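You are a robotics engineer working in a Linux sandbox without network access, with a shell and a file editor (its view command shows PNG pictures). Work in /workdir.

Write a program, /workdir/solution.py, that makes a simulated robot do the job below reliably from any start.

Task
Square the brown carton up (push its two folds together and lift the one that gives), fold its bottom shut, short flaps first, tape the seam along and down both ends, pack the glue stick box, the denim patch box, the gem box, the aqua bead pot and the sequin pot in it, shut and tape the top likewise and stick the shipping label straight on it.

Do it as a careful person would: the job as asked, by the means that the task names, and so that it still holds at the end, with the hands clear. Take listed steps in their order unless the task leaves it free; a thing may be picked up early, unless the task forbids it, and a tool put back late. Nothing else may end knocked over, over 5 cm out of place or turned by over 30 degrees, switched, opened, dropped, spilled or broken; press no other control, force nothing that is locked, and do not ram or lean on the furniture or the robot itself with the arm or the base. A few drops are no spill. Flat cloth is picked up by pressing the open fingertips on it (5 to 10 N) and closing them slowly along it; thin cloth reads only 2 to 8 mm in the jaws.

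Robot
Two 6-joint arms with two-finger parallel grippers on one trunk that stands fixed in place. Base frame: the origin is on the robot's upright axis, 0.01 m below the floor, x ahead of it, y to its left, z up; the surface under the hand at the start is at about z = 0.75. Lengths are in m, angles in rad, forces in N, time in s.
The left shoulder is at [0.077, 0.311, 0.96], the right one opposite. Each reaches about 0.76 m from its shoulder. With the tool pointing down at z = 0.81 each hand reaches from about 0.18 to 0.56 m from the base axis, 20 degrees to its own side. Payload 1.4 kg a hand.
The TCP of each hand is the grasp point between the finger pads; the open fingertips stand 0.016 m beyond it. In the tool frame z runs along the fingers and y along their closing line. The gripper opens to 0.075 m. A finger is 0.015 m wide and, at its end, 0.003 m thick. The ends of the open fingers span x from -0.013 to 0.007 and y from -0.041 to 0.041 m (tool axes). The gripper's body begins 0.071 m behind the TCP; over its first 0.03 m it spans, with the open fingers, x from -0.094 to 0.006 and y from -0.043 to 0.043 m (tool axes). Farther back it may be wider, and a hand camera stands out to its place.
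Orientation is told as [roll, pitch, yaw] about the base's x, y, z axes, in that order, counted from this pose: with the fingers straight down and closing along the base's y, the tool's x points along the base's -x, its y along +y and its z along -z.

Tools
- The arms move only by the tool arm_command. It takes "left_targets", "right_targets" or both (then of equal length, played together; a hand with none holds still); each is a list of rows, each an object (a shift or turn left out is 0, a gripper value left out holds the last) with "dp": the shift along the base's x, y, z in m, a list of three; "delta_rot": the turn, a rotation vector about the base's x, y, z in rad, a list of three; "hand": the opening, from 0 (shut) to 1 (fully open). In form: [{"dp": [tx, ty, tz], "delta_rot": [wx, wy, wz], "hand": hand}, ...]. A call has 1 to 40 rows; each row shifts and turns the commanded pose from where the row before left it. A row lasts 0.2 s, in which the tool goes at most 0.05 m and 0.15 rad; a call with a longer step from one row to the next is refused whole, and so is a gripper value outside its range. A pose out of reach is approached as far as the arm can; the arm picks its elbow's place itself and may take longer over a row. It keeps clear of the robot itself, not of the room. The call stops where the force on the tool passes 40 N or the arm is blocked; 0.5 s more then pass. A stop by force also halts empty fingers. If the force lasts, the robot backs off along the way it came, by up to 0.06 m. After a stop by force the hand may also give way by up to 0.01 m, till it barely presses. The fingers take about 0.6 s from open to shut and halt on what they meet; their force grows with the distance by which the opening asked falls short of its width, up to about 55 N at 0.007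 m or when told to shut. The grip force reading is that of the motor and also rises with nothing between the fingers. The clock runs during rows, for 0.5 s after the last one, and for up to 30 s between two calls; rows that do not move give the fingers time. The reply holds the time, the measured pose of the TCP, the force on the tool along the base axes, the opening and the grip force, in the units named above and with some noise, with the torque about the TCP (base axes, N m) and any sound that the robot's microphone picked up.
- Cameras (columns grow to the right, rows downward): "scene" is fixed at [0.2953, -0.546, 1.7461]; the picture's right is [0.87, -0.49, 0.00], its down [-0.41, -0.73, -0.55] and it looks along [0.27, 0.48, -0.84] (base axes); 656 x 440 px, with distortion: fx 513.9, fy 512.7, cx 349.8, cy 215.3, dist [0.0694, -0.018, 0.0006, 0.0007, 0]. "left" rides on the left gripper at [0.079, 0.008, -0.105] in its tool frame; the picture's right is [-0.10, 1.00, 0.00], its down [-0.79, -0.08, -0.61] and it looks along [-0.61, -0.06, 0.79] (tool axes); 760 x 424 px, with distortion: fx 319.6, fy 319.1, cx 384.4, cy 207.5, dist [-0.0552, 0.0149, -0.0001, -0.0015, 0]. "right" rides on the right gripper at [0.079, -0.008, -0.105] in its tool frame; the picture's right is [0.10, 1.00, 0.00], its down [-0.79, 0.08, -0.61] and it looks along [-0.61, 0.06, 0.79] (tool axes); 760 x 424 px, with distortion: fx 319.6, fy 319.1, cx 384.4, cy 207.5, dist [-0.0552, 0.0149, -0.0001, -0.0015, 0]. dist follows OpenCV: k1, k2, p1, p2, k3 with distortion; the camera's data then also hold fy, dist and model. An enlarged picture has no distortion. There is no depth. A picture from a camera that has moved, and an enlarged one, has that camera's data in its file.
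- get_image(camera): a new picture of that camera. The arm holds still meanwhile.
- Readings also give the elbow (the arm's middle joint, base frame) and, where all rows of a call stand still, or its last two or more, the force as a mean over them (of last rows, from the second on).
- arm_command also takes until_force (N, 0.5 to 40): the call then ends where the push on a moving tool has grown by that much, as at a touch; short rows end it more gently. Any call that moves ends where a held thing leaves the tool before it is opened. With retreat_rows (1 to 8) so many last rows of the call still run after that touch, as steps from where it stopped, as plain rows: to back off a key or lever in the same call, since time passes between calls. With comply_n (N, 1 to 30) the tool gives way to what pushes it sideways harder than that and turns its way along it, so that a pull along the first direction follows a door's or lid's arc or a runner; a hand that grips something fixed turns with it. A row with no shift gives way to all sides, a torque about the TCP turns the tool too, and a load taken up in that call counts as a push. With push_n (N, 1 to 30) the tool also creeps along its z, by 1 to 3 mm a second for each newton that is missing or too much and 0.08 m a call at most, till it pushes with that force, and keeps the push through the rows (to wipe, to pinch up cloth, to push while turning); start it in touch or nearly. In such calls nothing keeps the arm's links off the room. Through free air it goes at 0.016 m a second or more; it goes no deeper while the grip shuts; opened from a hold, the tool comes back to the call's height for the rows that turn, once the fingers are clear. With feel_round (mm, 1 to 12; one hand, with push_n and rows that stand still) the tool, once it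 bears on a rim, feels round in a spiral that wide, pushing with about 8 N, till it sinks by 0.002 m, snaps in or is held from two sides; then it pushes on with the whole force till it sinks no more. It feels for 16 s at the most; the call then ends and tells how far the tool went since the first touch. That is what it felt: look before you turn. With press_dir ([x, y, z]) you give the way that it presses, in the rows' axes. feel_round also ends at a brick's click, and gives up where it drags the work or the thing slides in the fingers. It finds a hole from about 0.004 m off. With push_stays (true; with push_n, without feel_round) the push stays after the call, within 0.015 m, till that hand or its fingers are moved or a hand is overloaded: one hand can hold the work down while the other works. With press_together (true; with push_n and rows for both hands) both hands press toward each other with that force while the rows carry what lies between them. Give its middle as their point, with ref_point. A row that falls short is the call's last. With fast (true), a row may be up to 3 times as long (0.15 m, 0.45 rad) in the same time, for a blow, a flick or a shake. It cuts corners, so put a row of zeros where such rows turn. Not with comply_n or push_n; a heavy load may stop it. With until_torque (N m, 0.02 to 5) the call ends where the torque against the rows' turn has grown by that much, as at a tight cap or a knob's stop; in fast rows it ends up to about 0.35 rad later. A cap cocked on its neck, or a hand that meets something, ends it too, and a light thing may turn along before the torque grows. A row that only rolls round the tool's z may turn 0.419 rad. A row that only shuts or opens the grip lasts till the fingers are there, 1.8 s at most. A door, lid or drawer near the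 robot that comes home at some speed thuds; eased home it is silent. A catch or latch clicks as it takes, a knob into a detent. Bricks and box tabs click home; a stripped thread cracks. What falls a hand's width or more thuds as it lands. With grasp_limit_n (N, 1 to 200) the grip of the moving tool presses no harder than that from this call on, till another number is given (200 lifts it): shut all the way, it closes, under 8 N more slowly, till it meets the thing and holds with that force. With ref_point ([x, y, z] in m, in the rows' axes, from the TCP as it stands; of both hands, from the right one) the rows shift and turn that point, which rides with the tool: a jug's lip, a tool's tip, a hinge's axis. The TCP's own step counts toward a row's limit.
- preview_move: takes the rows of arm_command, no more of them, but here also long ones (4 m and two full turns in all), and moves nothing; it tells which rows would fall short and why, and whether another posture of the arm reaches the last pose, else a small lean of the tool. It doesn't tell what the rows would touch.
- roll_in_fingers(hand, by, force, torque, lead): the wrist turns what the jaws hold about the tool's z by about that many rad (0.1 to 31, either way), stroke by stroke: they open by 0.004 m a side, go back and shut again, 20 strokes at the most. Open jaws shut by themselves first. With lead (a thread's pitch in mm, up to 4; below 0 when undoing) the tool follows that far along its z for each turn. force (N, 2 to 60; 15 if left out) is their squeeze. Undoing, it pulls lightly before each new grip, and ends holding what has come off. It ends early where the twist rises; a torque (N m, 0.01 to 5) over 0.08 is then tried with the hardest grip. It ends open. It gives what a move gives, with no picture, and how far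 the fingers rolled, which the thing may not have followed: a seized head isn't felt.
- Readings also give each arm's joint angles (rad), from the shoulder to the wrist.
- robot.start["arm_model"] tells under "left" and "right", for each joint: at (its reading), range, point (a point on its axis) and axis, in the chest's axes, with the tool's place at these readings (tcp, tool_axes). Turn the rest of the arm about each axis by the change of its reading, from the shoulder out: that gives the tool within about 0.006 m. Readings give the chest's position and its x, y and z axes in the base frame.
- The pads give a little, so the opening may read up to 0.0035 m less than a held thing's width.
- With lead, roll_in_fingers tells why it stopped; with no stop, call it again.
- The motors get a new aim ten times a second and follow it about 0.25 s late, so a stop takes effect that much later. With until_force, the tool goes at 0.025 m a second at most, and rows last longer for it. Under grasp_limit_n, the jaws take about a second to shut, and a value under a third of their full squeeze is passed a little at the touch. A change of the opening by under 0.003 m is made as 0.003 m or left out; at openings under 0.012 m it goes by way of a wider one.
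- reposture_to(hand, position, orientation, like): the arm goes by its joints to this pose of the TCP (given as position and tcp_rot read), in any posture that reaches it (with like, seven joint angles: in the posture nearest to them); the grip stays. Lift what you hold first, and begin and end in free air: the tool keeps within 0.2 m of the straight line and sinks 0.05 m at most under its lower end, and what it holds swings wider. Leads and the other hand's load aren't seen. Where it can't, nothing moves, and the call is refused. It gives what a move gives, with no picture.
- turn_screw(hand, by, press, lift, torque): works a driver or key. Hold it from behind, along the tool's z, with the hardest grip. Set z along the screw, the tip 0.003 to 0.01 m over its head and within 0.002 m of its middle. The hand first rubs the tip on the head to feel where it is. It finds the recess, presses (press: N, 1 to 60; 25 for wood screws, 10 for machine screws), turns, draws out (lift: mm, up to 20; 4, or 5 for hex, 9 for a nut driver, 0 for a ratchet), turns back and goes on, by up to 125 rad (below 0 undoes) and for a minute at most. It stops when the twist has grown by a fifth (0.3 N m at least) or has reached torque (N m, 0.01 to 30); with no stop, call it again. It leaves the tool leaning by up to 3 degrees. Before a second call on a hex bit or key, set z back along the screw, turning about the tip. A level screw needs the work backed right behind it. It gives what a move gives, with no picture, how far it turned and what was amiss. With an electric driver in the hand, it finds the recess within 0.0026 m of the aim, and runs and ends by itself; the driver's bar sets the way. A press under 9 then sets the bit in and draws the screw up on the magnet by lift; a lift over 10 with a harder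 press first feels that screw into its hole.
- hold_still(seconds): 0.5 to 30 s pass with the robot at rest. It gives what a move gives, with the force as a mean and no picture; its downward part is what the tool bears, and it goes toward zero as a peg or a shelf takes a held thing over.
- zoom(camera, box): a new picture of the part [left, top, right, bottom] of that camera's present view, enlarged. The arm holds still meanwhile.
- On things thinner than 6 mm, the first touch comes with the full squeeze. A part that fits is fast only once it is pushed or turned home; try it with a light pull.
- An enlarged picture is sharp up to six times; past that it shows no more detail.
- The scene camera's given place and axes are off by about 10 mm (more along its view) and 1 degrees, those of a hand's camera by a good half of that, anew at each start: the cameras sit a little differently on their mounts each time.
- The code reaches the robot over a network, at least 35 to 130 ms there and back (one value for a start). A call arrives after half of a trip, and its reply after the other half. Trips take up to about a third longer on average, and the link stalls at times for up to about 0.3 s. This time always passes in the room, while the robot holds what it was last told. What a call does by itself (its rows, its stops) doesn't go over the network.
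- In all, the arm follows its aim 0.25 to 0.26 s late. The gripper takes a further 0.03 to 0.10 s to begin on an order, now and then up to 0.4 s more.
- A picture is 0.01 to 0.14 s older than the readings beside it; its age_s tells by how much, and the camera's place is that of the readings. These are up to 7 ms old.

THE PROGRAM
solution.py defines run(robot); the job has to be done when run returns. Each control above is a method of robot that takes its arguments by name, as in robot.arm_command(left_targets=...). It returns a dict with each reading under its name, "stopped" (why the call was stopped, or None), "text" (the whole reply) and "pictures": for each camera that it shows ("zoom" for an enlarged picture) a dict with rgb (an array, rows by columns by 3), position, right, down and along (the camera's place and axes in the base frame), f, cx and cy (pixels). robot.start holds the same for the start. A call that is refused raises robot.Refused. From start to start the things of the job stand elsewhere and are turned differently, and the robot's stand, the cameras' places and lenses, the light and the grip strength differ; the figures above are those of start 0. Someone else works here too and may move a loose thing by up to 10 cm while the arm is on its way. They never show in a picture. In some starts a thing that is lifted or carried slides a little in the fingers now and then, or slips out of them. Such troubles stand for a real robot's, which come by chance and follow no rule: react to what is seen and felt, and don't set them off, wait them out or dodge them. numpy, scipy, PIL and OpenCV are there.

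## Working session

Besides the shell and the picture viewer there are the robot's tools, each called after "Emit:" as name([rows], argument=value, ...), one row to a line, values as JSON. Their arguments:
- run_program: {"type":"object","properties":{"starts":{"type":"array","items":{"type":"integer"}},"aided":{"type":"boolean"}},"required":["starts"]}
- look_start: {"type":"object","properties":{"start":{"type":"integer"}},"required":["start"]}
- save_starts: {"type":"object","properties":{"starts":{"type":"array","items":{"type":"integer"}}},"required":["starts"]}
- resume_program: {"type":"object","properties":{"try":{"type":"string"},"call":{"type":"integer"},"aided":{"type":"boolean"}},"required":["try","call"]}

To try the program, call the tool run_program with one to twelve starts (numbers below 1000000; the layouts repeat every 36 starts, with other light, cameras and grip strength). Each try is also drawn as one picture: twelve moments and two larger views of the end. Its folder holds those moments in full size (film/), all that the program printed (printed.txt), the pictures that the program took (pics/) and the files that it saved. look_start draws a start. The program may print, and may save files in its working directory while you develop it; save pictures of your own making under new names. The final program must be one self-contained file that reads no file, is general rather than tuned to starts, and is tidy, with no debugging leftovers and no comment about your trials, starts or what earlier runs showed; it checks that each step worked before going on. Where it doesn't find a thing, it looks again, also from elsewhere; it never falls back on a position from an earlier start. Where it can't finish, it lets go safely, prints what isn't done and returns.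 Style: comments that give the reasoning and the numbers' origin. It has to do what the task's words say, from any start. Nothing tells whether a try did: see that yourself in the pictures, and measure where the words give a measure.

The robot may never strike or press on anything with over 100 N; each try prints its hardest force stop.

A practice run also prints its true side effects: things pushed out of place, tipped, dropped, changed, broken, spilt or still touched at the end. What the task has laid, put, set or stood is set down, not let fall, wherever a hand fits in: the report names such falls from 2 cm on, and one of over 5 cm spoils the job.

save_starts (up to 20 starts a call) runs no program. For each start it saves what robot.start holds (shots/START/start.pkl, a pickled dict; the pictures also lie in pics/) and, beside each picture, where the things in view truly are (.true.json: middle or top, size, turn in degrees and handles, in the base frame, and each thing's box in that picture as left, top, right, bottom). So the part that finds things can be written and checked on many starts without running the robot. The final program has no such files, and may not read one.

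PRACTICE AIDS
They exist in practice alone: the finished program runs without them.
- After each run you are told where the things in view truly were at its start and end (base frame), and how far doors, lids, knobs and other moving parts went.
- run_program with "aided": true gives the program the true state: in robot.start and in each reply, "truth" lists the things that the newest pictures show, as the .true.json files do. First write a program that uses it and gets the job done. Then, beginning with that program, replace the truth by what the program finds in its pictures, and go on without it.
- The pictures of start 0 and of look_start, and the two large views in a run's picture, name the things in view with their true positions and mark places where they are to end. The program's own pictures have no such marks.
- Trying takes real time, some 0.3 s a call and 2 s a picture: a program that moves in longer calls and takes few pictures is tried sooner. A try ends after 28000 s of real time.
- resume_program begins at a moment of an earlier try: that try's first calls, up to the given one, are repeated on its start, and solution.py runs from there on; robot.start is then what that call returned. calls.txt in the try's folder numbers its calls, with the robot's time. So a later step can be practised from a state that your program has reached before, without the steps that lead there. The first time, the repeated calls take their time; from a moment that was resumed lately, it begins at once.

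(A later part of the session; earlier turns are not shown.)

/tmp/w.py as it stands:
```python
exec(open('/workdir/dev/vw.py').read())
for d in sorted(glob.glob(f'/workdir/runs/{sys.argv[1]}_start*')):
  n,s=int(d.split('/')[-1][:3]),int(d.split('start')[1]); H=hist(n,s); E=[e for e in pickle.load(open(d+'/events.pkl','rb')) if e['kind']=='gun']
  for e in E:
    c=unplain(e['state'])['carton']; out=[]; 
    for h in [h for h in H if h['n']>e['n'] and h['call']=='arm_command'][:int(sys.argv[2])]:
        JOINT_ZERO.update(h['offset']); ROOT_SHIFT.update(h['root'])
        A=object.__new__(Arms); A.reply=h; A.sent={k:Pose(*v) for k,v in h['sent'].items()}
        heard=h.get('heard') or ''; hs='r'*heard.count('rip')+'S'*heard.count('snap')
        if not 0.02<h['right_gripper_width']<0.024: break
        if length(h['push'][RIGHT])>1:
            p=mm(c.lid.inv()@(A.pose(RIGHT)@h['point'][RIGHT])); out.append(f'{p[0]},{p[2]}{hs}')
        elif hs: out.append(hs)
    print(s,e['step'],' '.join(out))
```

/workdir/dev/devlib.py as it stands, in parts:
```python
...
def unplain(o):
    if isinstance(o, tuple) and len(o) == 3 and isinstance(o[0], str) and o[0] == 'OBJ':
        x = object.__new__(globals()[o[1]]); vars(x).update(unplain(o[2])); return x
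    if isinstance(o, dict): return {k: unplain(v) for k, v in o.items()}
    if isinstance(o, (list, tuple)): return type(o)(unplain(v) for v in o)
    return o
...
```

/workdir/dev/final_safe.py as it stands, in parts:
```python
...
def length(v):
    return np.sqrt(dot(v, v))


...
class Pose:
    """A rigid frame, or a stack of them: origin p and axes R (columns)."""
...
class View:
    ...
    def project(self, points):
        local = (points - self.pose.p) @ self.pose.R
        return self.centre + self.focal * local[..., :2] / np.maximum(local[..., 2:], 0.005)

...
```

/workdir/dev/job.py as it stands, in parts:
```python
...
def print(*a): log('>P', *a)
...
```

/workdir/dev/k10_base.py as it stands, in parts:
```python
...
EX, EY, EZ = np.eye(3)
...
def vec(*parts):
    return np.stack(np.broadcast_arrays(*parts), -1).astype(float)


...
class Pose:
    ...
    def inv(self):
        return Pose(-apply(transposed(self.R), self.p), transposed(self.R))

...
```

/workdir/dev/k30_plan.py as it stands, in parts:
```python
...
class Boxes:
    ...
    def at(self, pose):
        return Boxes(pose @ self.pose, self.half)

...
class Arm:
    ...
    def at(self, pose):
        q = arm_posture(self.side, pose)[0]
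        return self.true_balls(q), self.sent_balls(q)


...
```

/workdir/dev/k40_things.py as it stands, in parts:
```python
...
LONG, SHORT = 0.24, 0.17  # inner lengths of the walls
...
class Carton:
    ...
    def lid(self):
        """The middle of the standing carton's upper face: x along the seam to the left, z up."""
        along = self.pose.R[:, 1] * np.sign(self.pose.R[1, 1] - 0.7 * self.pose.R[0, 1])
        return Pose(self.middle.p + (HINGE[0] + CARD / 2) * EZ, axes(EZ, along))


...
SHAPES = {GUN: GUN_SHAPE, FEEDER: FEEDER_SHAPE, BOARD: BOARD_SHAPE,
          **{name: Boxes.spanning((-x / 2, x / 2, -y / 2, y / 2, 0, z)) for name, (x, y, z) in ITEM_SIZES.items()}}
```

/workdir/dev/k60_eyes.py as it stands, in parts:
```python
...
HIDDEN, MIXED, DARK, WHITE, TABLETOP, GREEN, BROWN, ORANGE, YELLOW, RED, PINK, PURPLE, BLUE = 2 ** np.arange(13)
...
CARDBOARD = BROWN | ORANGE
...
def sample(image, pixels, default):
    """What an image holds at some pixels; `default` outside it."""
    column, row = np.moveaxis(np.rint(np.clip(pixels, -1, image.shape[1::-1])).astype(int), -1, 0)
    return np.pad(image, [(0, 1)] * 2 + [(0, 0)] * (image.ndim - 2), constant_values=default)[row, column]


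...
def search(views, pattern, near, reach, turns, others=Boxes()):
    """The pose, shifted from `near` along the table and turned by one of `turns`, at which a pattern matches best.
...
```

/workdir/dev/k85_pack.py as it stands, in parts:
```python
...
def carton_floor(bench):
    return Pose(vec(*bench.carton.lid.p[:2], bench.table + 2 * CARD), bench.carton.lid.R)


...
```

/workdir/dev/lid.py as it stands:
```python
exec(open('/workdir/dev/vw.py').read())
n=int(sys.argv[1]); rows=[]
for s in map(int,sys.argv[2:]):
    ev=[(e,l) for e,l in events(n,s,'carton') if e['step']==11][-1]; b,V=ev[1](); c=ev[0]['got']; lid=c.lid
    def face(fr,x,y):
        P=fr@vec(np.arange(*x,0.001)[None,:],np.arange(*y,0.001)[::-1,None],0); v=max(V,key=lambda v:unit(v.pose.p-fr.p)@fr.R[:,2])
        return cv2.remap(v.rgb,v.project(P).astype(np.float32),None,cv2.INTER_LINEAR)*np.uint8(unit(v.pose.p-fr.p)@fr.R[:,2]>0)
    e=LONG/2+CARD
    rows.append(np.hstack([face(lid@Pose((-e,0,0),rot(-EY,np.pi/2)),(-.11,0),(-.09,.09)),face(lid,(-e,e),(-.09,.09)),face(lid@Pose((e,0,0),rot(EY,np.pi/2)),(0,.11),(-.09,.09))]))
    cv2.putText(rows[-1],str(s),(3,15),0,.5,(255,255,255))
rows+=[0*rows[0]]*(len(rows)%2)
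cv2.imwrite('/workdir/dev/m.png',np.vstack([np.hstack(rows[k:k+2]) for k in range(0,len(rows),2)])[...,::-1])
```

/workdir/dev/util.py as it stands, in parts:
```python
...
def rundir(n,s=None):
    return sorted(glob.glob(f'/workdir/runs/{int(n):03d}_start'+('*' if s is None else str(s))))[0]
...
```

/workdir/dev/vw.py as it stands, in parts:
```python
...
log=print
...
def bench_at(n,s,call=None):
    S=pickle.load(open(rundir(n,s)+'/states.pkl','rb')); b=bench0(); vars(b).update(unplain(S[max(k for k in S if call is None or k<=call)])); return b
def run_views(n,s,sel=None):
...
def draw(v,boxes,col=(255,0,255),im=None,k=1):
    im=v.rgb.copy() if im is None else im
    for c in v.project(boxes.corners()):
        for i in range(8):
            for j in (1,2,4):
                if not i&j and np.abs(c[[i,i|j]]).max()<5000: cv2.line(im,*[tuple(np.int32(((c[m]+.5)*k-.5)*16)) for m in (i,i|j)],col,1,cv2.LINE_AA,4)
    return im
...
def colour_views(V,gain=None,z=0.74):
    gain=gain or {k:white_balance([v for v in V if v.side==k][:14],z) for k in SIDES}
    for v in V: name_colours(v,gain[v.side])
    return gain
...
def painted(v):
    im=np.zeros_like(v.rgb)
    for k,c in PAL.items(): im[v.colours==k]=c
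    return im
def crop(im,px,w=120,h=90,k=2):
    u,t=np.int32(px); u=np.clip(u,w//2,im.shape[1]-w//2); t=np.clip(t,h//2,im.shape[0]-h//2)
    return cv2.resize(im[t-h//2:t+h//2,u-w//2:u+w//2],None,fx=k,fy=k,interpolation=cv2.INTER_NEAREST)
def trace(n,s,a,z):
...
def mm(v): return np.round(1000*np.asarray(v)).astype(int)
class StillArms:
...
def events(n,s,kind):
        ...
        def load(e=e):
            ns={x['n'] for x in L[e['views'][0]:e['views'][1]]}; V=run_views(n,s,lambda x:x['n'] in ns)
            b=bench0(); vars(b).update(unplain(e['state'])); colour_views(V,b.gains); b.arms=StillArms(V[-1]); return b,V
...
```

```bash
cd /workdir; for s in 56 63 67 69 60 71 45 50 57 66 37 43; do echo "== $s"; grep '^>P\|BUG\|BAD\|GAVE' runs/072_start$s/log.txt | cut -c1-170 | uniq -c; done; python3 /tmp/w.py 072 56 2>&1 | tail -12 | cut -c1-200; python3 dev/lid.py 072 56 63 67 69 60 71 50 57 66 37 43
```

```text
== 56
== 63
      1 >P While folding the long top flaps: the carton can't be brought to where the hands reach it.
== 67
== 69
== 60
      1 >P While taping the bottom: the roller has left the seam.
      1 >P While folding the long top flaps: the fingertip slid off its place on a long flap.
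== 71
== 45
      1 >P While packing: not all things are in the carton.
      6 >P While packing: there is no way to reach the glue stick box.
      1 > GAVE UP 7
== 50
== 57
      3 >P While taping the top: there is no way to steady the carton.
== 66
      1 > #273 C (0.437,-0.079,42) up0 c82 0,-0,1,0 1,6,3,0 | moved d[-3  1  1] r1 c2 f17@4 | seen d[ 2  0 -1] r0 c0 f-17@4 BAD 
      1 > #295 C (0.438,-0.076,43) up0 c83 0,-0,1,1 1,6,3,0 | moved d[-2  4  1] r0 c1 f17@4 | seen d[ 2 -1 -1] r0 c-0 f-17@4 BAD 
      1 > #322 C (0.444,-0.076,32) up0 c80 0,0,1,1 1,6,3,0 | moved d[4 4 1] r4 c-3 f17@4 | seen d[ 4 -1 -1] r0 c-0 f-17@4 BAD 
      1 > #539 C (0.458,-0.111,52) up0 c92 90,92,90,95 1,6,0,0 | moved d[ 29 -12   1] r13 c1 f16@4 | seen d[-1  2 -1] r0 c2 f-36@0 BAD 
      1 >P While taping the bottom: the tape does not hold the seam shut.
      1 > #552 C (0.458,-0.111,52) up0 c92 90,92,90,95 -15,6,3,0 | moved d[ 1 -2  1] r0 c-2 f36@0 | seen d[-1  3 -1] r0 c2 f-35@0 BAD 
      1 > #583 C (0.435,-0.102,40) up0 c92 90,92,90,95 -15,6,3,0 | moved d[-5 -2  1] r2 c-3 f35@0 | seen d[ 1  2 -1] r0 c2 f-35@0 BAD 
      1 > #606 C (0.435,-0.102,40) up0 c92 90,94,90,95 -15,-0,3,2 | moved d[-1 -2  1] r0 c-2 f35@0 | seen d[ 1  3 -1] r0 c2 f-35@0 BAD 
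      1 > #658 C (0.459,-0.117,48) up0 c92 90,92,90,94 1,6,-0,0 | moved d[ 19 -14   1] r8 c-2 f16@4 | seen d[ 0  3 -1] r1 c3 f-16@4 BAD 
== 37
      1 >P While folding the long top flaps: the jaws missed the flap.
== 43
60 10 -139,-45r -140,-17r -113,11r -29,12rr -29,12 -29,12 -28,12 38,13rr 108,15rrr r 139,-22 138,-49r 128,-48 S
63 5 -140,-48r -139,-17r -111,10r -29,10rr -28,11 -28,11 -27,11 36,12rr 109,12rrrr r 139,-16r 138,-49r 129,-49 S
63 10 -143,-48r -142,-14r r -116,10 -30,10rr -30,10 -30,10 -29,10 34,11rr 105,13rrrr 137,-20r 135,-53rrS 116,-51 S
66 5 -137,-44r -136,-16r r -108,9 -23,10rr -23,10 -23,10 -23,10 44,11rr 111,12rrr 139,-16r 139,-48r 123,-46 S
66 5 -143,-44r -143,-15r r -114,9 -33,9rr -32,9 -32,9 -32,9 33,10rrr 105,12rrr 133,-16r 133,-49r 107,-46 S
66 10 -139,-45r -137,-13r -110,7r -21,8rrr -21,8 -21,8 -20,8 43,9rr 110,10rrr 136,-18r 136,-48r 124,-46 S
67 5 -138,-46r -138,-17r -112,10r -29,10rr -28,11 -28,11 -28,11 38,12rr 108,14rrr 133,-16r 133,-47r 128,-47 S
67 10 -138,-46r -138,-18r -114,10r -27,11rr -27,11 -27,11 -26,11 39,12rr 111,14rrr 134,-19r 133,-47r 125,-47 S
69 5 -138,-47r -139,-16r -110,10r -26,11rr -26,11 -26,11 -26,11 43,12rr 109,13rrr 135,-18r 135,-49r 120,-47 S
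69 10 r -139,-46 -139,-15r -113,9r -29,10rr -29,10 -29,10 -29,10 36,11rr 108,12rrr 135,-21r 135,-48rr 122,-47 S
71 5 -139,-44r -139,-11r -110,8r -24,9rr -24,9 -24,9 -24,9r 41,10rr 110,11rrr 134,-15r 133,-48r 126,-48 S
71 10 -140,-45r -141,-17r r -115,6 -30,7rrr -30,7 -30,7 -30,7 36,8rr 107,10rrr 136,-22r 135,-49r 114,-47 S
```

View /workdir/dev/m.png

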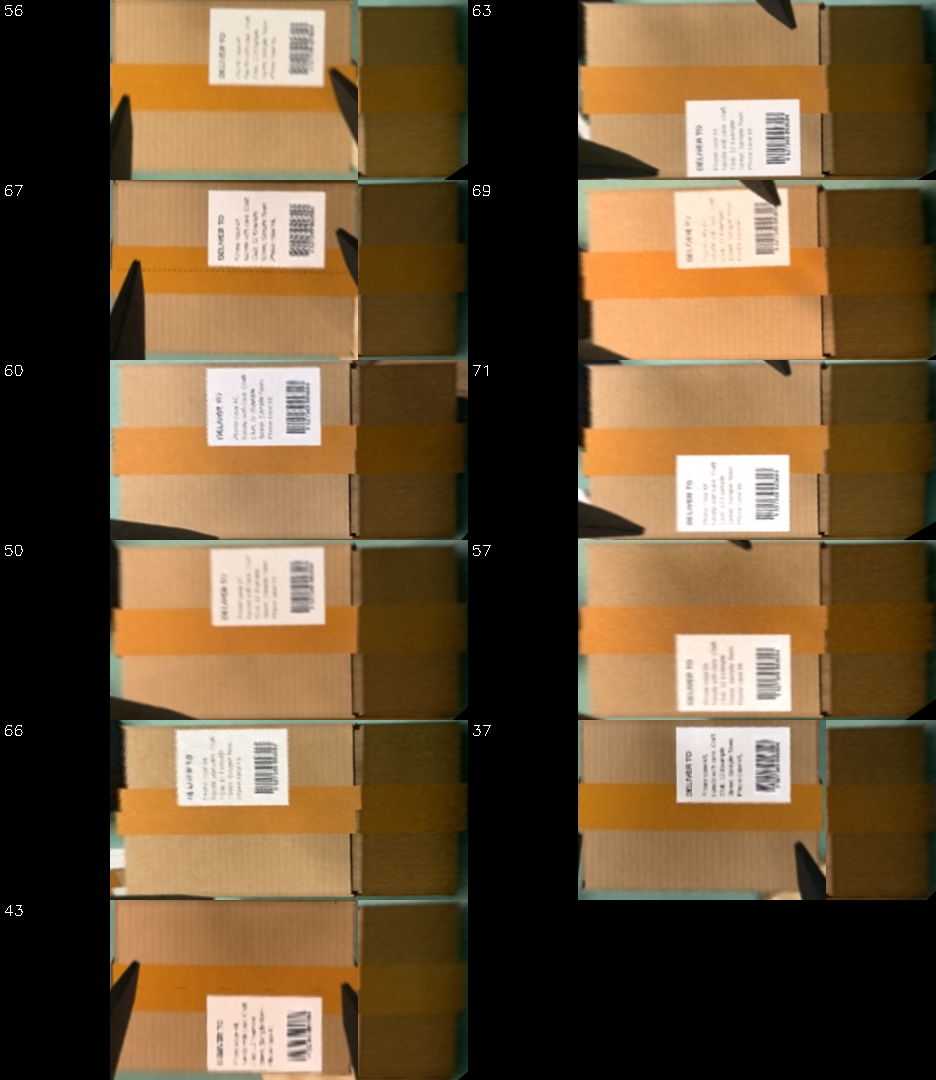

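```bash
cd /workdir && cat dev/k85_pack.py; grep -n '^>' runs/072_start45/log.txt | tail -24 | cut -c1-150
```

```text
# ----------------------------------------------------------------------------
# Packing
# ----------------------------------------------------------------------------
ITEM_GRIP = 12.0
# Two rows along the carton. The fingers' roots leave no room to set anything nearer to a long wall.
SLOTS = {"aqua bead pot": (-0.087, -0.034), "gem box": (-0.074, 0.036), "sequin pot": (-0.03, -0.034),
         "glue stick box": (0.03, 0.037), "denim patch box": (0.056, -0.033)}


def carton_floor(bench):
    return Pose(vec(*bench.carton.lid.p[:2], bench.table + 2 * CARD), bench.carton.lid.R)


def opening_for(name):
    return min(ITEM_SIZES[name][1] + 0.026, FULL_OPENING)


def slanted(grips, angles, opening):
    """The jaws may close at a slant, since the thing rights itself; the lower fingertip has to stay over the ground."""
    return grips.turned(angles[:, None] * EX).shifted(np.outer(np.maximum(TIP[2] + 0.002 + opening / 2 * np.abs(angles) - grips.p[:, 2], 0), EZ))


def item_grips(bench, name, steepest, choices):
    """Ways to pick a thing up, each with each of some other `choices`: the hand's pose, the grip, its lean, the choice and the cost."""
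    long, wide, high = ITEM_SIZES[name]
    turn, lean, slant, along, choice = grid(
        np.arange(0, 360, 20 if long == wide else 180) * DEG, np.arange(-20, steepest + 1, 5) * DEG,
        np.linspace(-1, 1, 7) * (12 if "pot" in name else 18) * DEG, [0] if "pot" in name else np.linspace(-1, 1, 7) * (long / 2 - 0.014), choices)
    grips = Pose(vec(along, 0, max(0.02, high - 0.012)), down(0, lean))
    picks = bench.places[name] @ planar(0, 0, 0, turn) @ slanted(grips, slant, opening_for(name))
    return picks, grips, lean, choice, (slant / 0.2) ** 2 + (along / 0.04) ** 2 + lean**2


def plan_packing(bench, name):
    wide, (x, y), floor = ITEM_SIZES[name][1], SLOTS[ITEM_OF[name]], carton_floor(bench)
    pick, grip, lean, inward, cost = item_grips(bench, name, 40, vec(3, 8, 13) * DEG)
    put = floor @ planar(x, y, 0, np.pi) @ slanted(grip, -np.sign(y) * inward, wide)
    # On the way in, hand and camera keep to the middle; up there the arm reaches only with a leaning hand, the more so the farther off.
    root = floor.inv() @ ARM_ROOT[LEFT]
    least, aside = np.interp(length(root[:2]), (0.46, 0.57), (0.3, 0.7)), 0.6 * unit(root)[1]
    entry = [floor @ Pose(vec(-0.09 * np.sin(a), -0.07 * b, z), down(np.pi, a, b))
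             for a, b, z in ((np.maximum(lean, least + 0.3), aside, 0.215), (np.maximum(lean, least), 0.6 * aside, 0.11))]
    strokes = stacked([pick.shifted(0.05 * EZ), pick, *entry, put.shifted(0.04 * EZ), put], 1)
    score, plan = bench.weigh({LEFT: (strokes, cost + (inward / 0.25) ** 2)}, {LEFT: [opening_for(name) - 0.01] * 2 + [wide - 0.01] * 4},
                              touched=(CARTON, name, BOARD), alone=True)
    return score, (plan,)


def plan_fetching(bench, name):
    """Scored plan for moving a thing to a free place within easy reach, wholly on the board or wholly off it."""
    x, y, yaw = grid(np.arange(0.3, 0.55, 0.015), np.arange(0.1, 0.55, 0.015), np.arange(-60, 91, 30) * DEG)
    points = planar(x, y, bench.table, yaw)[:, None] @ border(*ITEM_SIZES[name][:2], 0)
    off_board = bench.things([BOARD]).distance(points)
    on_board = off_board.max(1) < 0.001
    places = planar(x, y, bench.table + BOARD_HEIGHT * on_board, yaw)
    costs = (((x - 0.42) / 0.08) ** 2 + ((y - 0.36) / 0.2) ** 2 + 0.2 * yaw**2 + crowding(bench.without(name).without(BOARD), points, 0.04)
             + excess(bench.carton.boxes().distance(points).min(1), 0.12, -0.03) + footing(bench, places.p + 0.03 * EX))
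    place = places[np.where(on_board | (off_board.min(1) > 0.025), costs, np.inf).argmin()]
    pick, grip, _, turn, cost = item_grips(bench, name, 60, (0, np.pi))
    put = place @ planar(0, 0, 0, turn) @ grip
    strokes = stacked([pick.shifted(0.05 * EZ), pick, put.shifted(0.05 * EZ), put], 1)
    score, plan = bench.weigh({LEFT: (strokes, cost)}, {LEFT: opening_for(name) - 0.01}, touched=(name, BOARD), alone=True)
    return score, (plan, place)


def rate_putting(bench, name):
    """How well a thing would go in, if it lay within easy reach."""
    return plan_packing(bench.supposing(places={name: planar(0.42, 0.38, bench.table + 0.05, np.pi / 2)}), name)[0]


def rate_packing(bench):
    return plan_bend(bench, bench.carton.left_to_right(SHORT_WALLS), OUTWARD)[0] + sum(rate_putting(bench, item) for item in ITEMS) / 2


def packing_wish(x, y, yaw):
    return ((x - 0.42) / 0.05) ** 2 + (y / 0.08) ** 2 + ((yaw - 40) / 30) ** 2


def move_item(bench, name, what, make_plan):
    """Take a thing and set it down as the plan says, and go back the way that the hand came. Returns the plan's details."""
    arms, wide = bench.arms, ITEM_SIZES[name][1]
    plan, *details = approach(bench, name, f"{what} the {name}", lambda: [make_plan(bench, name)], opening_for(name))
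    stroke = plan[LEFT]
    bench.take(LEFT, name, stroke[1], wide - 0.001, ITEM_GRIP)
    bench.travel({LEFT: stroke[2]})
    arms.move({LEFT: stroke[2:-1]}, speed=0.06)
    arms.settle(LEFT, tolerance=0.003, tries=2)
    arms.move({LEFT: stroke[-1]}, speed=0.04)
    bench.check_hold(LEFT)
    require(arms.pose(LEFT).p[2] - stroke[-1].p[2] < 0.045, f"the {name} did not go down")
    bench.forget_hold(LEFT)
    arms.jaws({LEFT: wide + 0.008})
    arms.move({LEFT: stroke[-2:1:-1]}, speed=0.08)
    return details


def draw_nearer(bench, name):
    """Hook the shut fingertips behind a thing that is too far to grip, and pull it toward the left arm."""
    def plans():
        place, (long, wide, high) = bench.places[name], ITEM_SIZES[name]
        out = unit((place.p - ARM_ROOT[LEFT]) * (1, 1, 0))
        out = out if long == wide else place.R[:, 1] * np.sign(place.R[:, 1] @ out)
        tips = place.p + np.outer(wide / 2 + vec(0.025, 0.025, -0.085, -0.075), out) + np.outer(0.009 + vec(0.05, 0, 0, 0.05), EZ)
        cost = tilt(ATTITUDES) ** 2 + 2 * dot(ATTITUDES[..., 0], out) ** 2 + excess(overhang(ATTITUDES, -out), 0.55, 0.2)
        score, plan = bench.weigh({LEFT: (Pose(tips, ATTITUDES[:, None]) @ Pose(-TIP), cost)}, {LEFT: 0}, touched=(name, BOARD), alone=True)
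        return [(score, (plan,))]

    stroke = approach(bench, name, f"reach the {name}", plans, 0)[0][LEFT]
    bench.arms.settle(LEFT)
    for pose in stroke[1:]:
        bench.arms.move({LEFT: pose}, speed=0.04)
    find(bench, name, stroke[2].p)


def pack_item(bench, name):
    """Where the thing is hard to get at, the carton is first carried away from it or the thing is brought nearer."""
    def awkwardness():
        return plan_packing(bench, name)[0] - rate_putting(bench, name)

    if bench.carton.boxes().distance(bench.places[name].p) < 0.12 and awkwardness() > 4:
        bring_carton(bench, TOP, lambda there: plan_packing(there, name)[0] + rate_packing(there), packing_wish)
    if awkwardness() > 4 and plan_fetching(bench, name)[0] > 4:
        draw_nearer(bench, name)
    if awkwardness() > max(plan_fetching(bench, name)[0] + 1, 3):
        bench.places[name], = move_item(bench, name, "fetch", plan_fetching)
    move_item(bench, name, "pack", plan_packing)
    bench.packed.add(ITEM_OF[name])
    find_carton(bench)


def shown_inside(bench, items):
    """Those of the items that show in the carton: by their colour or, the upright pots in the order given, by a lid."""
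    floor, cell = carton_floor(bench), 0.004
    view, = bench.look(floor.p, {RIGHT: EZ}, 0.36)
    seen = sample(view.colours, view.project(floor @ vec(np.arange(-LONG / 2, LONG / 2, cell)[:, None], np.arange(-SHORT / 2, SHORT / 2, cell), 0.03)), HIDDEN)
    coloured = {item: ndimage.binary_opening(seen & colour > 0, np.ones((2, 2))) for item, colour in ITEM_COLOURS.items()}
    boxes = np.any([cv2.morphologyEx(np.uint8(mask), cv2.MORPH_CLOSE, np.ones((13, 13))) for mask in coloured.values()], 0)
    lids = ndimage.binary_opening((seen & (WHITE | MIXED) > 0) & ~boxes, np.ones((3, 3))).sum() * cell**2 / (np.pi * 0.024**2)
    shown = [item for item in items if coloured[item].sum() > 15]
    return shown + [item for item in items if "pot" in item and item not in shown][:int(lids + 0.7)]


def take_stock(bench):
    """Look into the carton, and on the table for whatever is neither there nor in a known place."""
    gone = sorted(set(ITEMS) - set(map(ITEM_OF.get, bench.places)), key=lambda item: item not in bench.packed)
    inside = shown_inside(bench, gone)
    bench.packed.update(inside)
    for item in set(gone) - set(inside):
        spots = np.linspace(*bench.last_ways[item], 3)[:2]
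        views = sum((look_about(bench, near, eyes, 0.6) for near in spots for eyes in VIEWPOINTS), [])
        if locate(bench, [item + how for how in WAYS_TO_LIE], views, spots[1], 0.5):
            bench.packed.discard(item)


def pack(bench):
    if not bench.packed:
        bring_carton(bench, TOP, rate_packing, packing_wish)
    if bench.carton.flaps[TOP, SHORT_WALLS].max() > -12 * DEG:
        # The hand with its camera is nearly as long as the carton, so the short flaps have to make way.
        bend_flaps(bench, [bench.carton.left_to_right(SHORT_WALLS)], OUTWARD)
    while waiting := [name for name in bench.places if name in ITEM_OF]:
        pack_item(bench, min(waiting, key=lambda name: plan_packing(bench, name)[0]))
    take_stock(bench)
    require(bench.packed == set(ITEMS), "not all things are in the carton")
690:> #672 has_moved sequin pot
697:> #676 has_moved sequin pot
721:> #699 C (0.414,-0.006,37) up1 c92 90,90,90,90 1,-24,1,-25 | moved d[-4 -4  0] r1 c-1 f-3@7 | seen d[4 3 0] r1 c0 f3@6  
742:> #732 locate glue stick box True [ 321 -181   -3] -4 [ 0.368 -0.004  0.726] 3
743:>P While packing: not all things are in the carton.
756:> #746 C (0.414,-0.006,37) up1 c92 90,90,90,90 1,-24,1,-25 | moved d[-4 -3  0] r1 c-0 f-3@6 | seen d[4 3 0] r1 c-0 f2@7  
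757:> reach the glue stick box 40.0
758:>P While packing: there is no way to reach the glue stick box.
770:> #759 C (0.414,-0.006,37) up1 c92 90,90,90,90 1,-24,1,-25 | moved d[-4 -3  0] r1 c0 f-2@7 | seen d[4 2 0] r1 c0 f2@7  
771:> reach the glue stick box 40.0
772:>P While packing: there is no way to reach the glue stick box.
784:> #772 C (0.414,-0.006,37) up1 c92 90,90,90,90 1,-24,1,-25 | moved d[-4 -2  0] r1 c-0 f-2@7 | seen d[4 3 0] r1 c0 f2@7  
785:> reach the glue stick box 40.0
786:>P While packing: there is no way to reach the glue stick box.
798:> #785 C (0.414,-0.006,37) up1 c92 90,90,90,90 1,-24,1,-25 | moved d[-4 -3  0] r1 c-0 f-2@7 | seen d[4 2 0] r1 c-0 f2@7  
799:> reach the glue stick box 40.0
800:>P While packing: there is no way to reach the glue stick box.
812:> #798 C (0.414,-0.006,37) up1 c92 90,90,90,90 1,-24,1,-25 | moved d[-4 -2  0] r1 c0 f-2@7 | seen d[4 2 0] r1 c-0 f1@7  
813:> reach the glue stick box 40.0
814:>P While packing: there is no way to reach the glue stick box.
826:> #811 C (0.414,-0.006,37) up1 c92 90,90,90,90 1,-24,1,-25 | moved d[-4 -2  0] r1 c0 f-1@7 | seen d[4 2 0] r1 c0 f2@7  
827:> reach the glue stick box 40.0
828:>P While packing: there is no way to reach the glue stick box.
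837:> GAVE UP 7
```

```bash
cd /workdir && cat > /tmp/a.py <<'EOF'
exec(open('/workdir/dev/vw.py').read())
V=run_views('072',45,lambda e:699<e['n']<=733); b=bench_at('072',45); colour_views(V,b.gains)
print([ (v.e['n'],v.side) for v in V], {k:np.round(p.p,3) for k,p in b.places.items()})
E=pickle.load(open(rundir('072',45)+'/events.pkl','rb')); st=unplain(E[-3]['state']); 
for e in E[::-1]:
    st=unplain(e['state'])
    if 'glue stick box' in st['places']: P=st['places']['glue stick box']; break
print(P.p)
top=np.hstack([V[0].rgb,painted(V[0])])
cr=[np.vstack([crop(draw(v,SHAPES['glue stick box'].at(P)),v.project(P.p+0.02*EZ),126,90),crop(painted(v),v.project(P.p+0.02*EZ),126,90)]) for v in V[1:] if (0<v.project(P.p)).all() and (v.project(P.p)<(760,424)).all()][:6]
bot=np.hstack(cr); bot=np.pad(bot,((0,0),(0,top.shape[1]-bot.shape[1]),(0,0)))
cv2.imwrite('dev/m.png',np.vstack([top,bot])[...,::-1])
EOF
python3 /tmp/a.py
```

```text
[(702, 'right'), (706, 'left'), (707, 'right'), (711, 'left'), (712, 'right'), (716, 'left'), (717, 'right'), (721, 'left'), (722, 'right'), (726, 'left'), (727, 'right'), (731, 'left'), (732, 'right')] {'label feeder': array([ 0.577, -0.314,  0.723]), 'board': array([0.565, 0.299, 0.722]), 'tape gun': array([ 0.361, -0.66 ,  0.723]), 'glue stick box': array([ 0.689, -0.186,  0.723])}
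[ 0.689 -0.186  0.723]
```

View /workdir/dev/m.png

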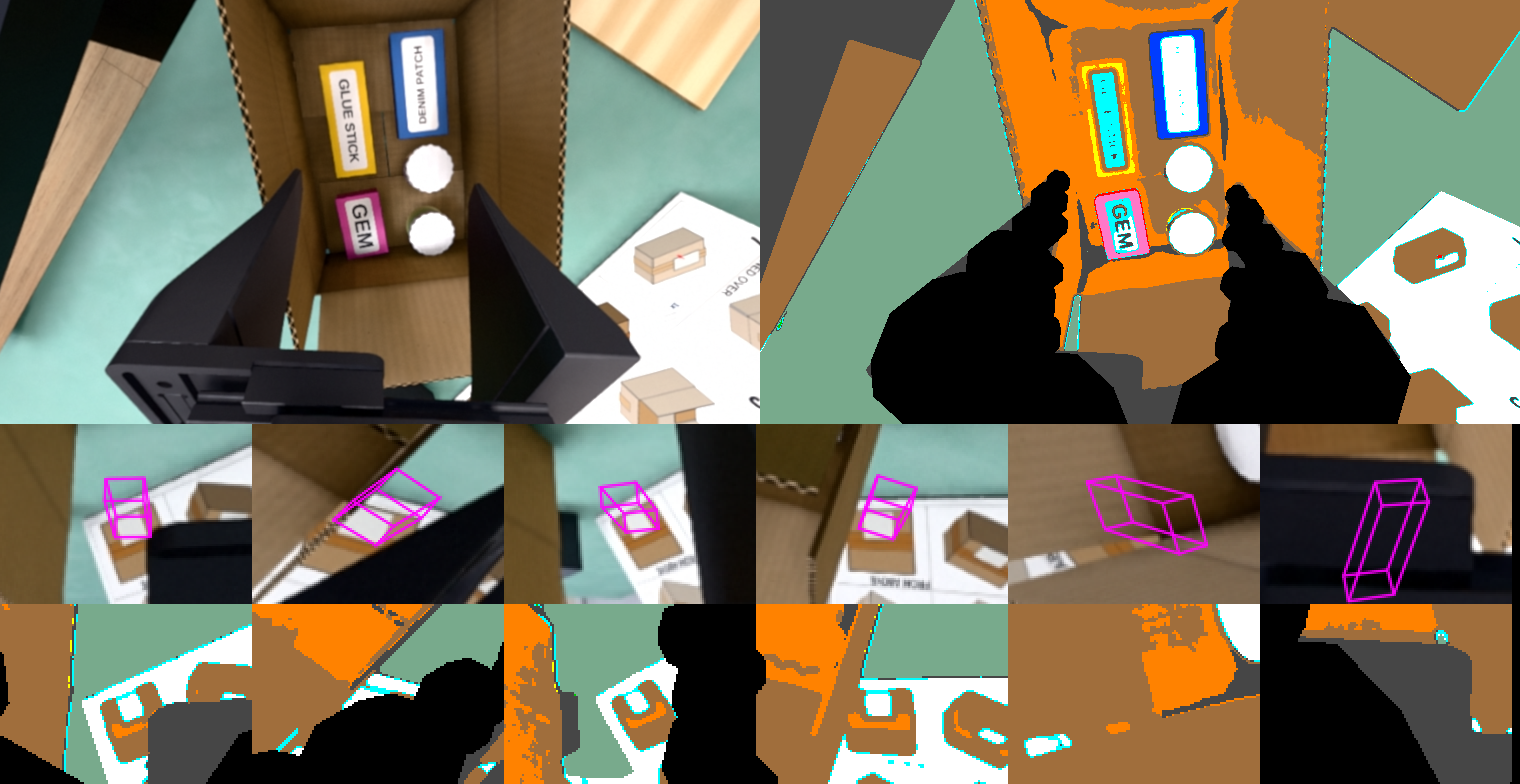

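```bash
cd /workdir && cat > /tmp/g.py <<'EOF'
exec(open('/workdir/dev/vw.py').read())
import re
out=[]
for d in sorted(glob.glob('runs/06[7-9]_*')+glob.glob('runs/07[02]_*')):
    n,s=d[5:8],int(d[14:]); lg=open(d+'/log.txt').read()
    m=re.search(r'> STEP 8 #(\d+)',lg)
    call=int(m.group(1)) if m else 702 if (n,s)==('072',45) else None
    if not call: continue
    b=bench_at(n,s,call if m else None)
    last=max(int(x) for x in re.findall(r'> #(\d+) C \(',lg) if int(x)<=call)
    V=run_views(n,s,lambda e:last<e['n']<=call)
    if not V: continue
    v=V[0]; colour_views([v],b.gains); out.append((n,s,len(V),v.rgb,b.gains[v.side],v.colours,v.saturation,v.project(carton_floor(b)@vec(np.arange(-LONG/2,LONG/2,0.002)[:,None],np.arange(-SHORT/2,SHORT/2,0.002),0.03))))
pickle.dump(out,open('/tmp/inside.pkl','wb')); print(len(out),[(n,s,k) for n,s,k,*_ in out if k>1])
T=[]
for n,s,k,rgb,g,col,sat,px in out:
    v=type('V',(),dict(rgb=sample(rgb,px,0),colours=sample(col,px,HIDDEN)))
    T.append(np.hstack([np.clip(v.rgb*g,0,255).astype(np.uint8),painted(v)]))
T+=[0*T[0]]*(-len(T)%10)
cv2.imwrite('dev/m.png',np.vstack([np.hstack(T[i:i+10]) for i in range(0,len(T),10)])[...,::-1])
EOF
python3 /tmp/g.py
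```

```text
44 [('067', 7, 7), ('069', 40, 7), ('069', 44, 7), ('072', 37, 10)]
```

View /workdir/dev/m.png

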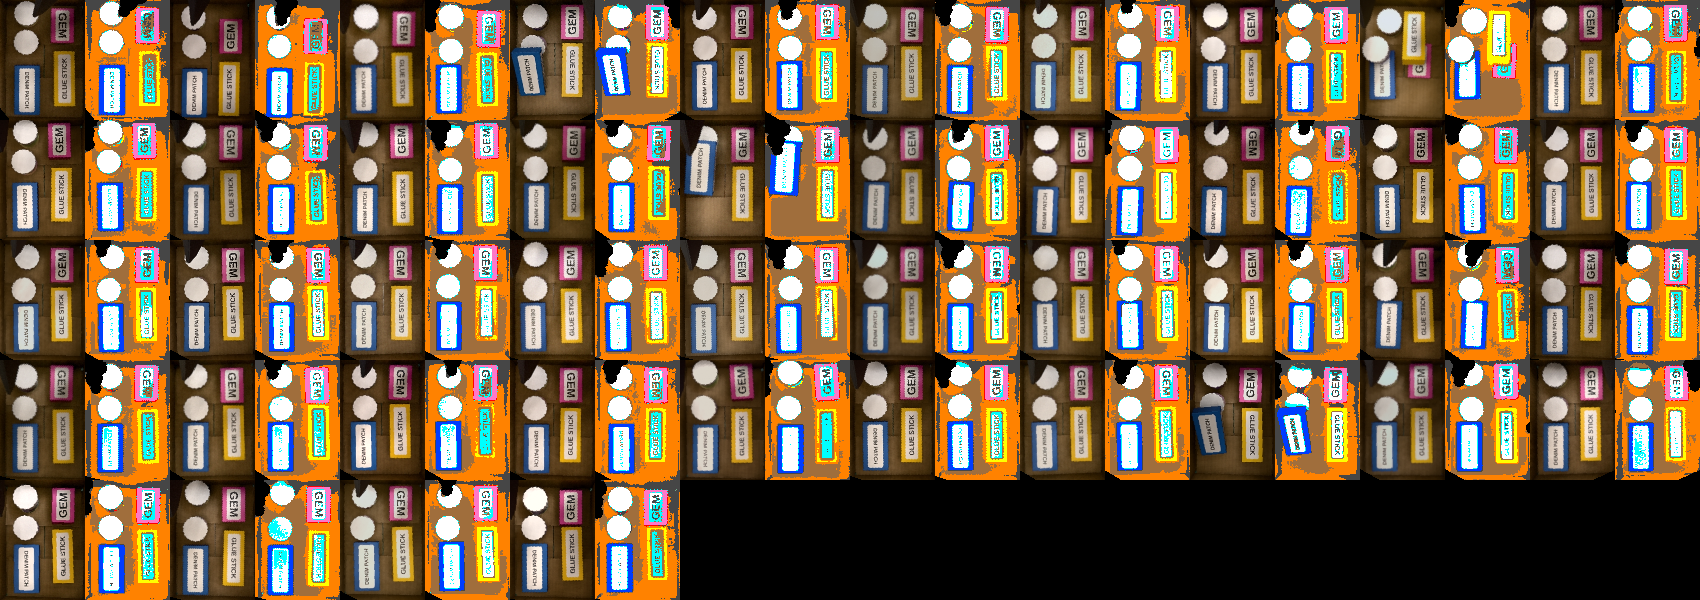

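```bash
cd /workdir && cat > /tmp/h.py <<'EOF'
exec(open('/workdir/dev/vw.py').read())
out=pickle.load(open('/tmp/inside.pkl','rb')); R=[]
print([out[i][:2] for i in (3,8,14,37,34)])
for n,s,k,rgb,g,col,sat,px in out:
    h,sa,v=np.moveaxis(sample(cv2.cvtColor(cv2.GaussianBlur(np.float32(rgb*g/255),(3,3),0.6),cv2.COLOR_RGB2HSV),px,0),-1,0); c=sample(col,px,HIDDEN)
    card=c&CARDBOARD>0; br=sample(rgb,px,0)[...,1].astype(float)
    m=(c&(YELLOW|ORANGE)>0)&(br>1.6*np.median(br[card]))
    reg=np.zeros_like(m); reg[38:118,42:]=1
    mo=ndimage.binary_opening(m,np.ones((2,2)))
    others=[ndimage.binary_opening(c&x>0,np.ones((2,2))).sum() for x in (GREEN,PURPLE,PINK|RED,BLUE,YELLOW)]
    R.append(((mo&reg).sum(),(mo&~reg).sum(),*others))
print(np.array(R).T)
EOF
python3 /tmp/h.py; grep -h "slid\|slip" runs/067_start21/log.txt runs/069_start40/log.txt runs/072_start56/log.txt | cut -c1-120
```

```text
[('067', 21), ('067', 4), ('069', 40), ('072', 57), ('072', 45)]
[[507 487 441 433 512 414 524 468 327 446 503 491 478 463 478 495 478 476 454 484 505 500 448 458 315 494 476 523 451 455 425 495 494 514 478 500 491 505 500 482 471 449 524 464]
 [  0   0   0   0   0   0   0   0 236   0   0   0   0   0   0   0   0   0   0   0   0   0   0   0   0   0   0   0   0   0   0   0   0   0   0   0   0   0   0   0   0   0   0   0]
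 [  0   0   0   0   0   0   0   0   0   0   0   0   0   0   0   0   0   0   0   0   0   0   0   0   0   0   0   0   0   0   0   0   0   0   0   0   0   0   0   0   0   0   0   0]
 [  0   0   0   0   0   0   0   0   0   0   0   0   0   0   0   0   0   0   0   0   0   0   0   0   0   0   0   0   0   0   0   0   0   0   0   0   0   0   0   0   0   0   0   0]
 [455 461 483 422 445 435 454 486 278 483 461 462 459 410 439 457 480 449 446 458 449 451 474 452 437 482 487 443 439 455 462 460 475 451 484 446 468 443 463 421 469 460 448 454]
 [567 516 447 637 510 396 456 511 365 503 507 527 496 465 534 458 482 524 502 485 476 507 453 419 445 458 431 442 458 503 461 461 514 504 482 498 417 635 475 450 511 489 465 504]
 [379 303 415 294 482 352 495 341 571 288 380 392 448 468 399 476 445 154 416 435 461 471 207 381 193 468 498 460 296 431 424 462  60 377 177 452 400 506 458 315 400 408 514 301]]
- slide the carton 0.3
- slide the carton 0.4
- slide the carton 1.3
- slide the carton 0.5
- slide the carton 0.5
- slide the carton 0.3
- slide the carton 0.3
- slide the carton 0.8
```

```bash
cd /workdir && cat > /tmp/t.py <<'EOF'
exec(open('/workdir/dev/vw.py').read())
import re,sys
n,s,name=sys.argv[1],int(sys.argv[2]),sys.argv[3]
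lg=open(rundir(n,s)+'/log.txt').read(); a,z=[int(re.search(rf'> STEP {k} #(\d+)',lg).group(1)) for k in (7,8)]
last=None; L=list(trace(n,s,a,z)); show=set()
for h,c,P in L:
    T={t['name']:t for t in h.get('truth') or []}
    if name in T:
        p=np.array(T[name]['centre'])
        if last is not None and length(p-last)>0.003: show|={h['n']-1,h['n'],h['n']+1}
        last=p
b=bench_at(n,s,a)
for h,c,P in L:
    if h['n'] in show and h['call']!='get_image':
        T={t['name']:t for t in h.get('truth') or []}; F=Pose(vec(*c.lid.p[:2],b.table),c.lid.R).inv(); H=F@P[LEFT]
        print(h['n'],h['call'][:4],'hand',mm(H.p),'z',np.round(H.R[:,2],2),'w',mm(h['left_gripper_width']),'F',np.round(h['left_ft_force']),'item',mm(F@(T[name]['centre']+b.off)) if name in T else '', 'C',mm(c.lid.p),h.get('heard') or '')
EOF
python3 /tmp/t.py 072 57 "denim patch box" | tail -14 | cut -c1-170; python3 /tmp/t.py 069 40 "denim patch box" | tail -10| cut -c1-170
```

```text
555 arm_ hand [ 232 -137   25] z [-0.49  0.11 -0.86] w 51 F [ 1. -1.  3.] item [ 229 -135   20] C [ 426 -101  834] 
556 arm_ hand [ 234 -136   68] z [-0.49  0.12 -0.86] w 51 F [ 1. -0. -5.] item [ 231 -132   63] C [ 426 -101  834] 
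557 arm_ hand [-72 -18 212] z [-0.77 -0.15 -0.62] w 51 F [0. 2. 4.] item [-79 -17 207] C [ 425 -101  834] 
558 arm_ hand [ 10 -46  78] z [-0.49 -0.22 -0.84] w 51 F [  6. -11.   1.] item [  6 -47  71] C [406 -65 841] 
559 arm_ hand [ 12 -46  76] z [-0.5  -0.21 -0.84] w 51 F [ 4. -9.  3.] item [  8 -47  69] C [405 -64 841] 
560 arm_ hand [ 12 -46  75] z [-0.5  -0.21 -0.84] w 51 F [ 4. -8.  4.] item [ 10 -48  67] C [404 -62 839] 
561 arm_ hand [ 19 -46  60] z [-0.48 -0.21 -0.85] w 51 F [-5.  0. 18.] item [ 14 -49  53] C [404 -64 834] 
562 arm_ hand [ 20 -44  43] z [-0.48 -0.21 -0.85] w 60 F [-2. -3. 12.] item [ 21 -45  41] C [410 -65 834] 
563 arm_ hand [-105  -43  214] z [-0.75 -0.26 -0.61] w 60 F [  9. -12.   1.] item [ 21 -44  40] C [412 -66 834] 
594 arm_ hand [-29 -33  70] z [-0.57 -0.11 -0.81] w 52 F [ 7. -8. -1.] item [-12 -31  59] C [362 -27 841] 
595 arm_ hand [-30 -33  71] z [-0.58 -0.12 -0.81] w 52 F [ 6. -9. -1.] item [-13 -31  59] C [362 -26 841] 
596 arm_ hand [-30 -34  70] z [-0.57 -0.12 -0.81] w 52 F [-1. -2. -1.] item [-12 -32  58] C [362 -24 841] 
597 arm_ hand [-57 -39  64] z [-0.67 -0.14 -0.73] w 51 F [-3.  2. 13.] item [-38 -35  57] C [363 -24 841] 
598 arm_ hand [-36 -34  29] z [-0.6  -0.12 -0.79] w 60 F [-1. -1.  5.] item [-30 -35  57] C [364 -22 841] 
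599 arm_ hand [-128    0  219] z [-0.73  0.01 -0.69] w 60 F [-1.  2. -4.] item [-30 -34  57] C [371 -36 841] 
600 arm_ hand [122 -56 276] z [-0.28  0.24 -0.93] w 60 F [ 6. -5.  4.] item [-30 -34  57] C [371 -36 841] 
653 arm_ hand [13 38 32] z [-0.01  0.06 -1.  ] w 42 F [ 3. -1.  6.] item [-30 -34  57] C [371 -36 841] 
654 arm_ hand [14 37 27] z [-0.    0.05 -1.  ] w 50 F [-1.  2.  4.] item [-27 -42  57] C [370 -36 841] 
655 arm_ hand [-53  -3 220] z [-0.56  0.03 -0.83] w 50 F [10. -9.  4.] item [-27 -42  56] C [370 -36 841] 
```

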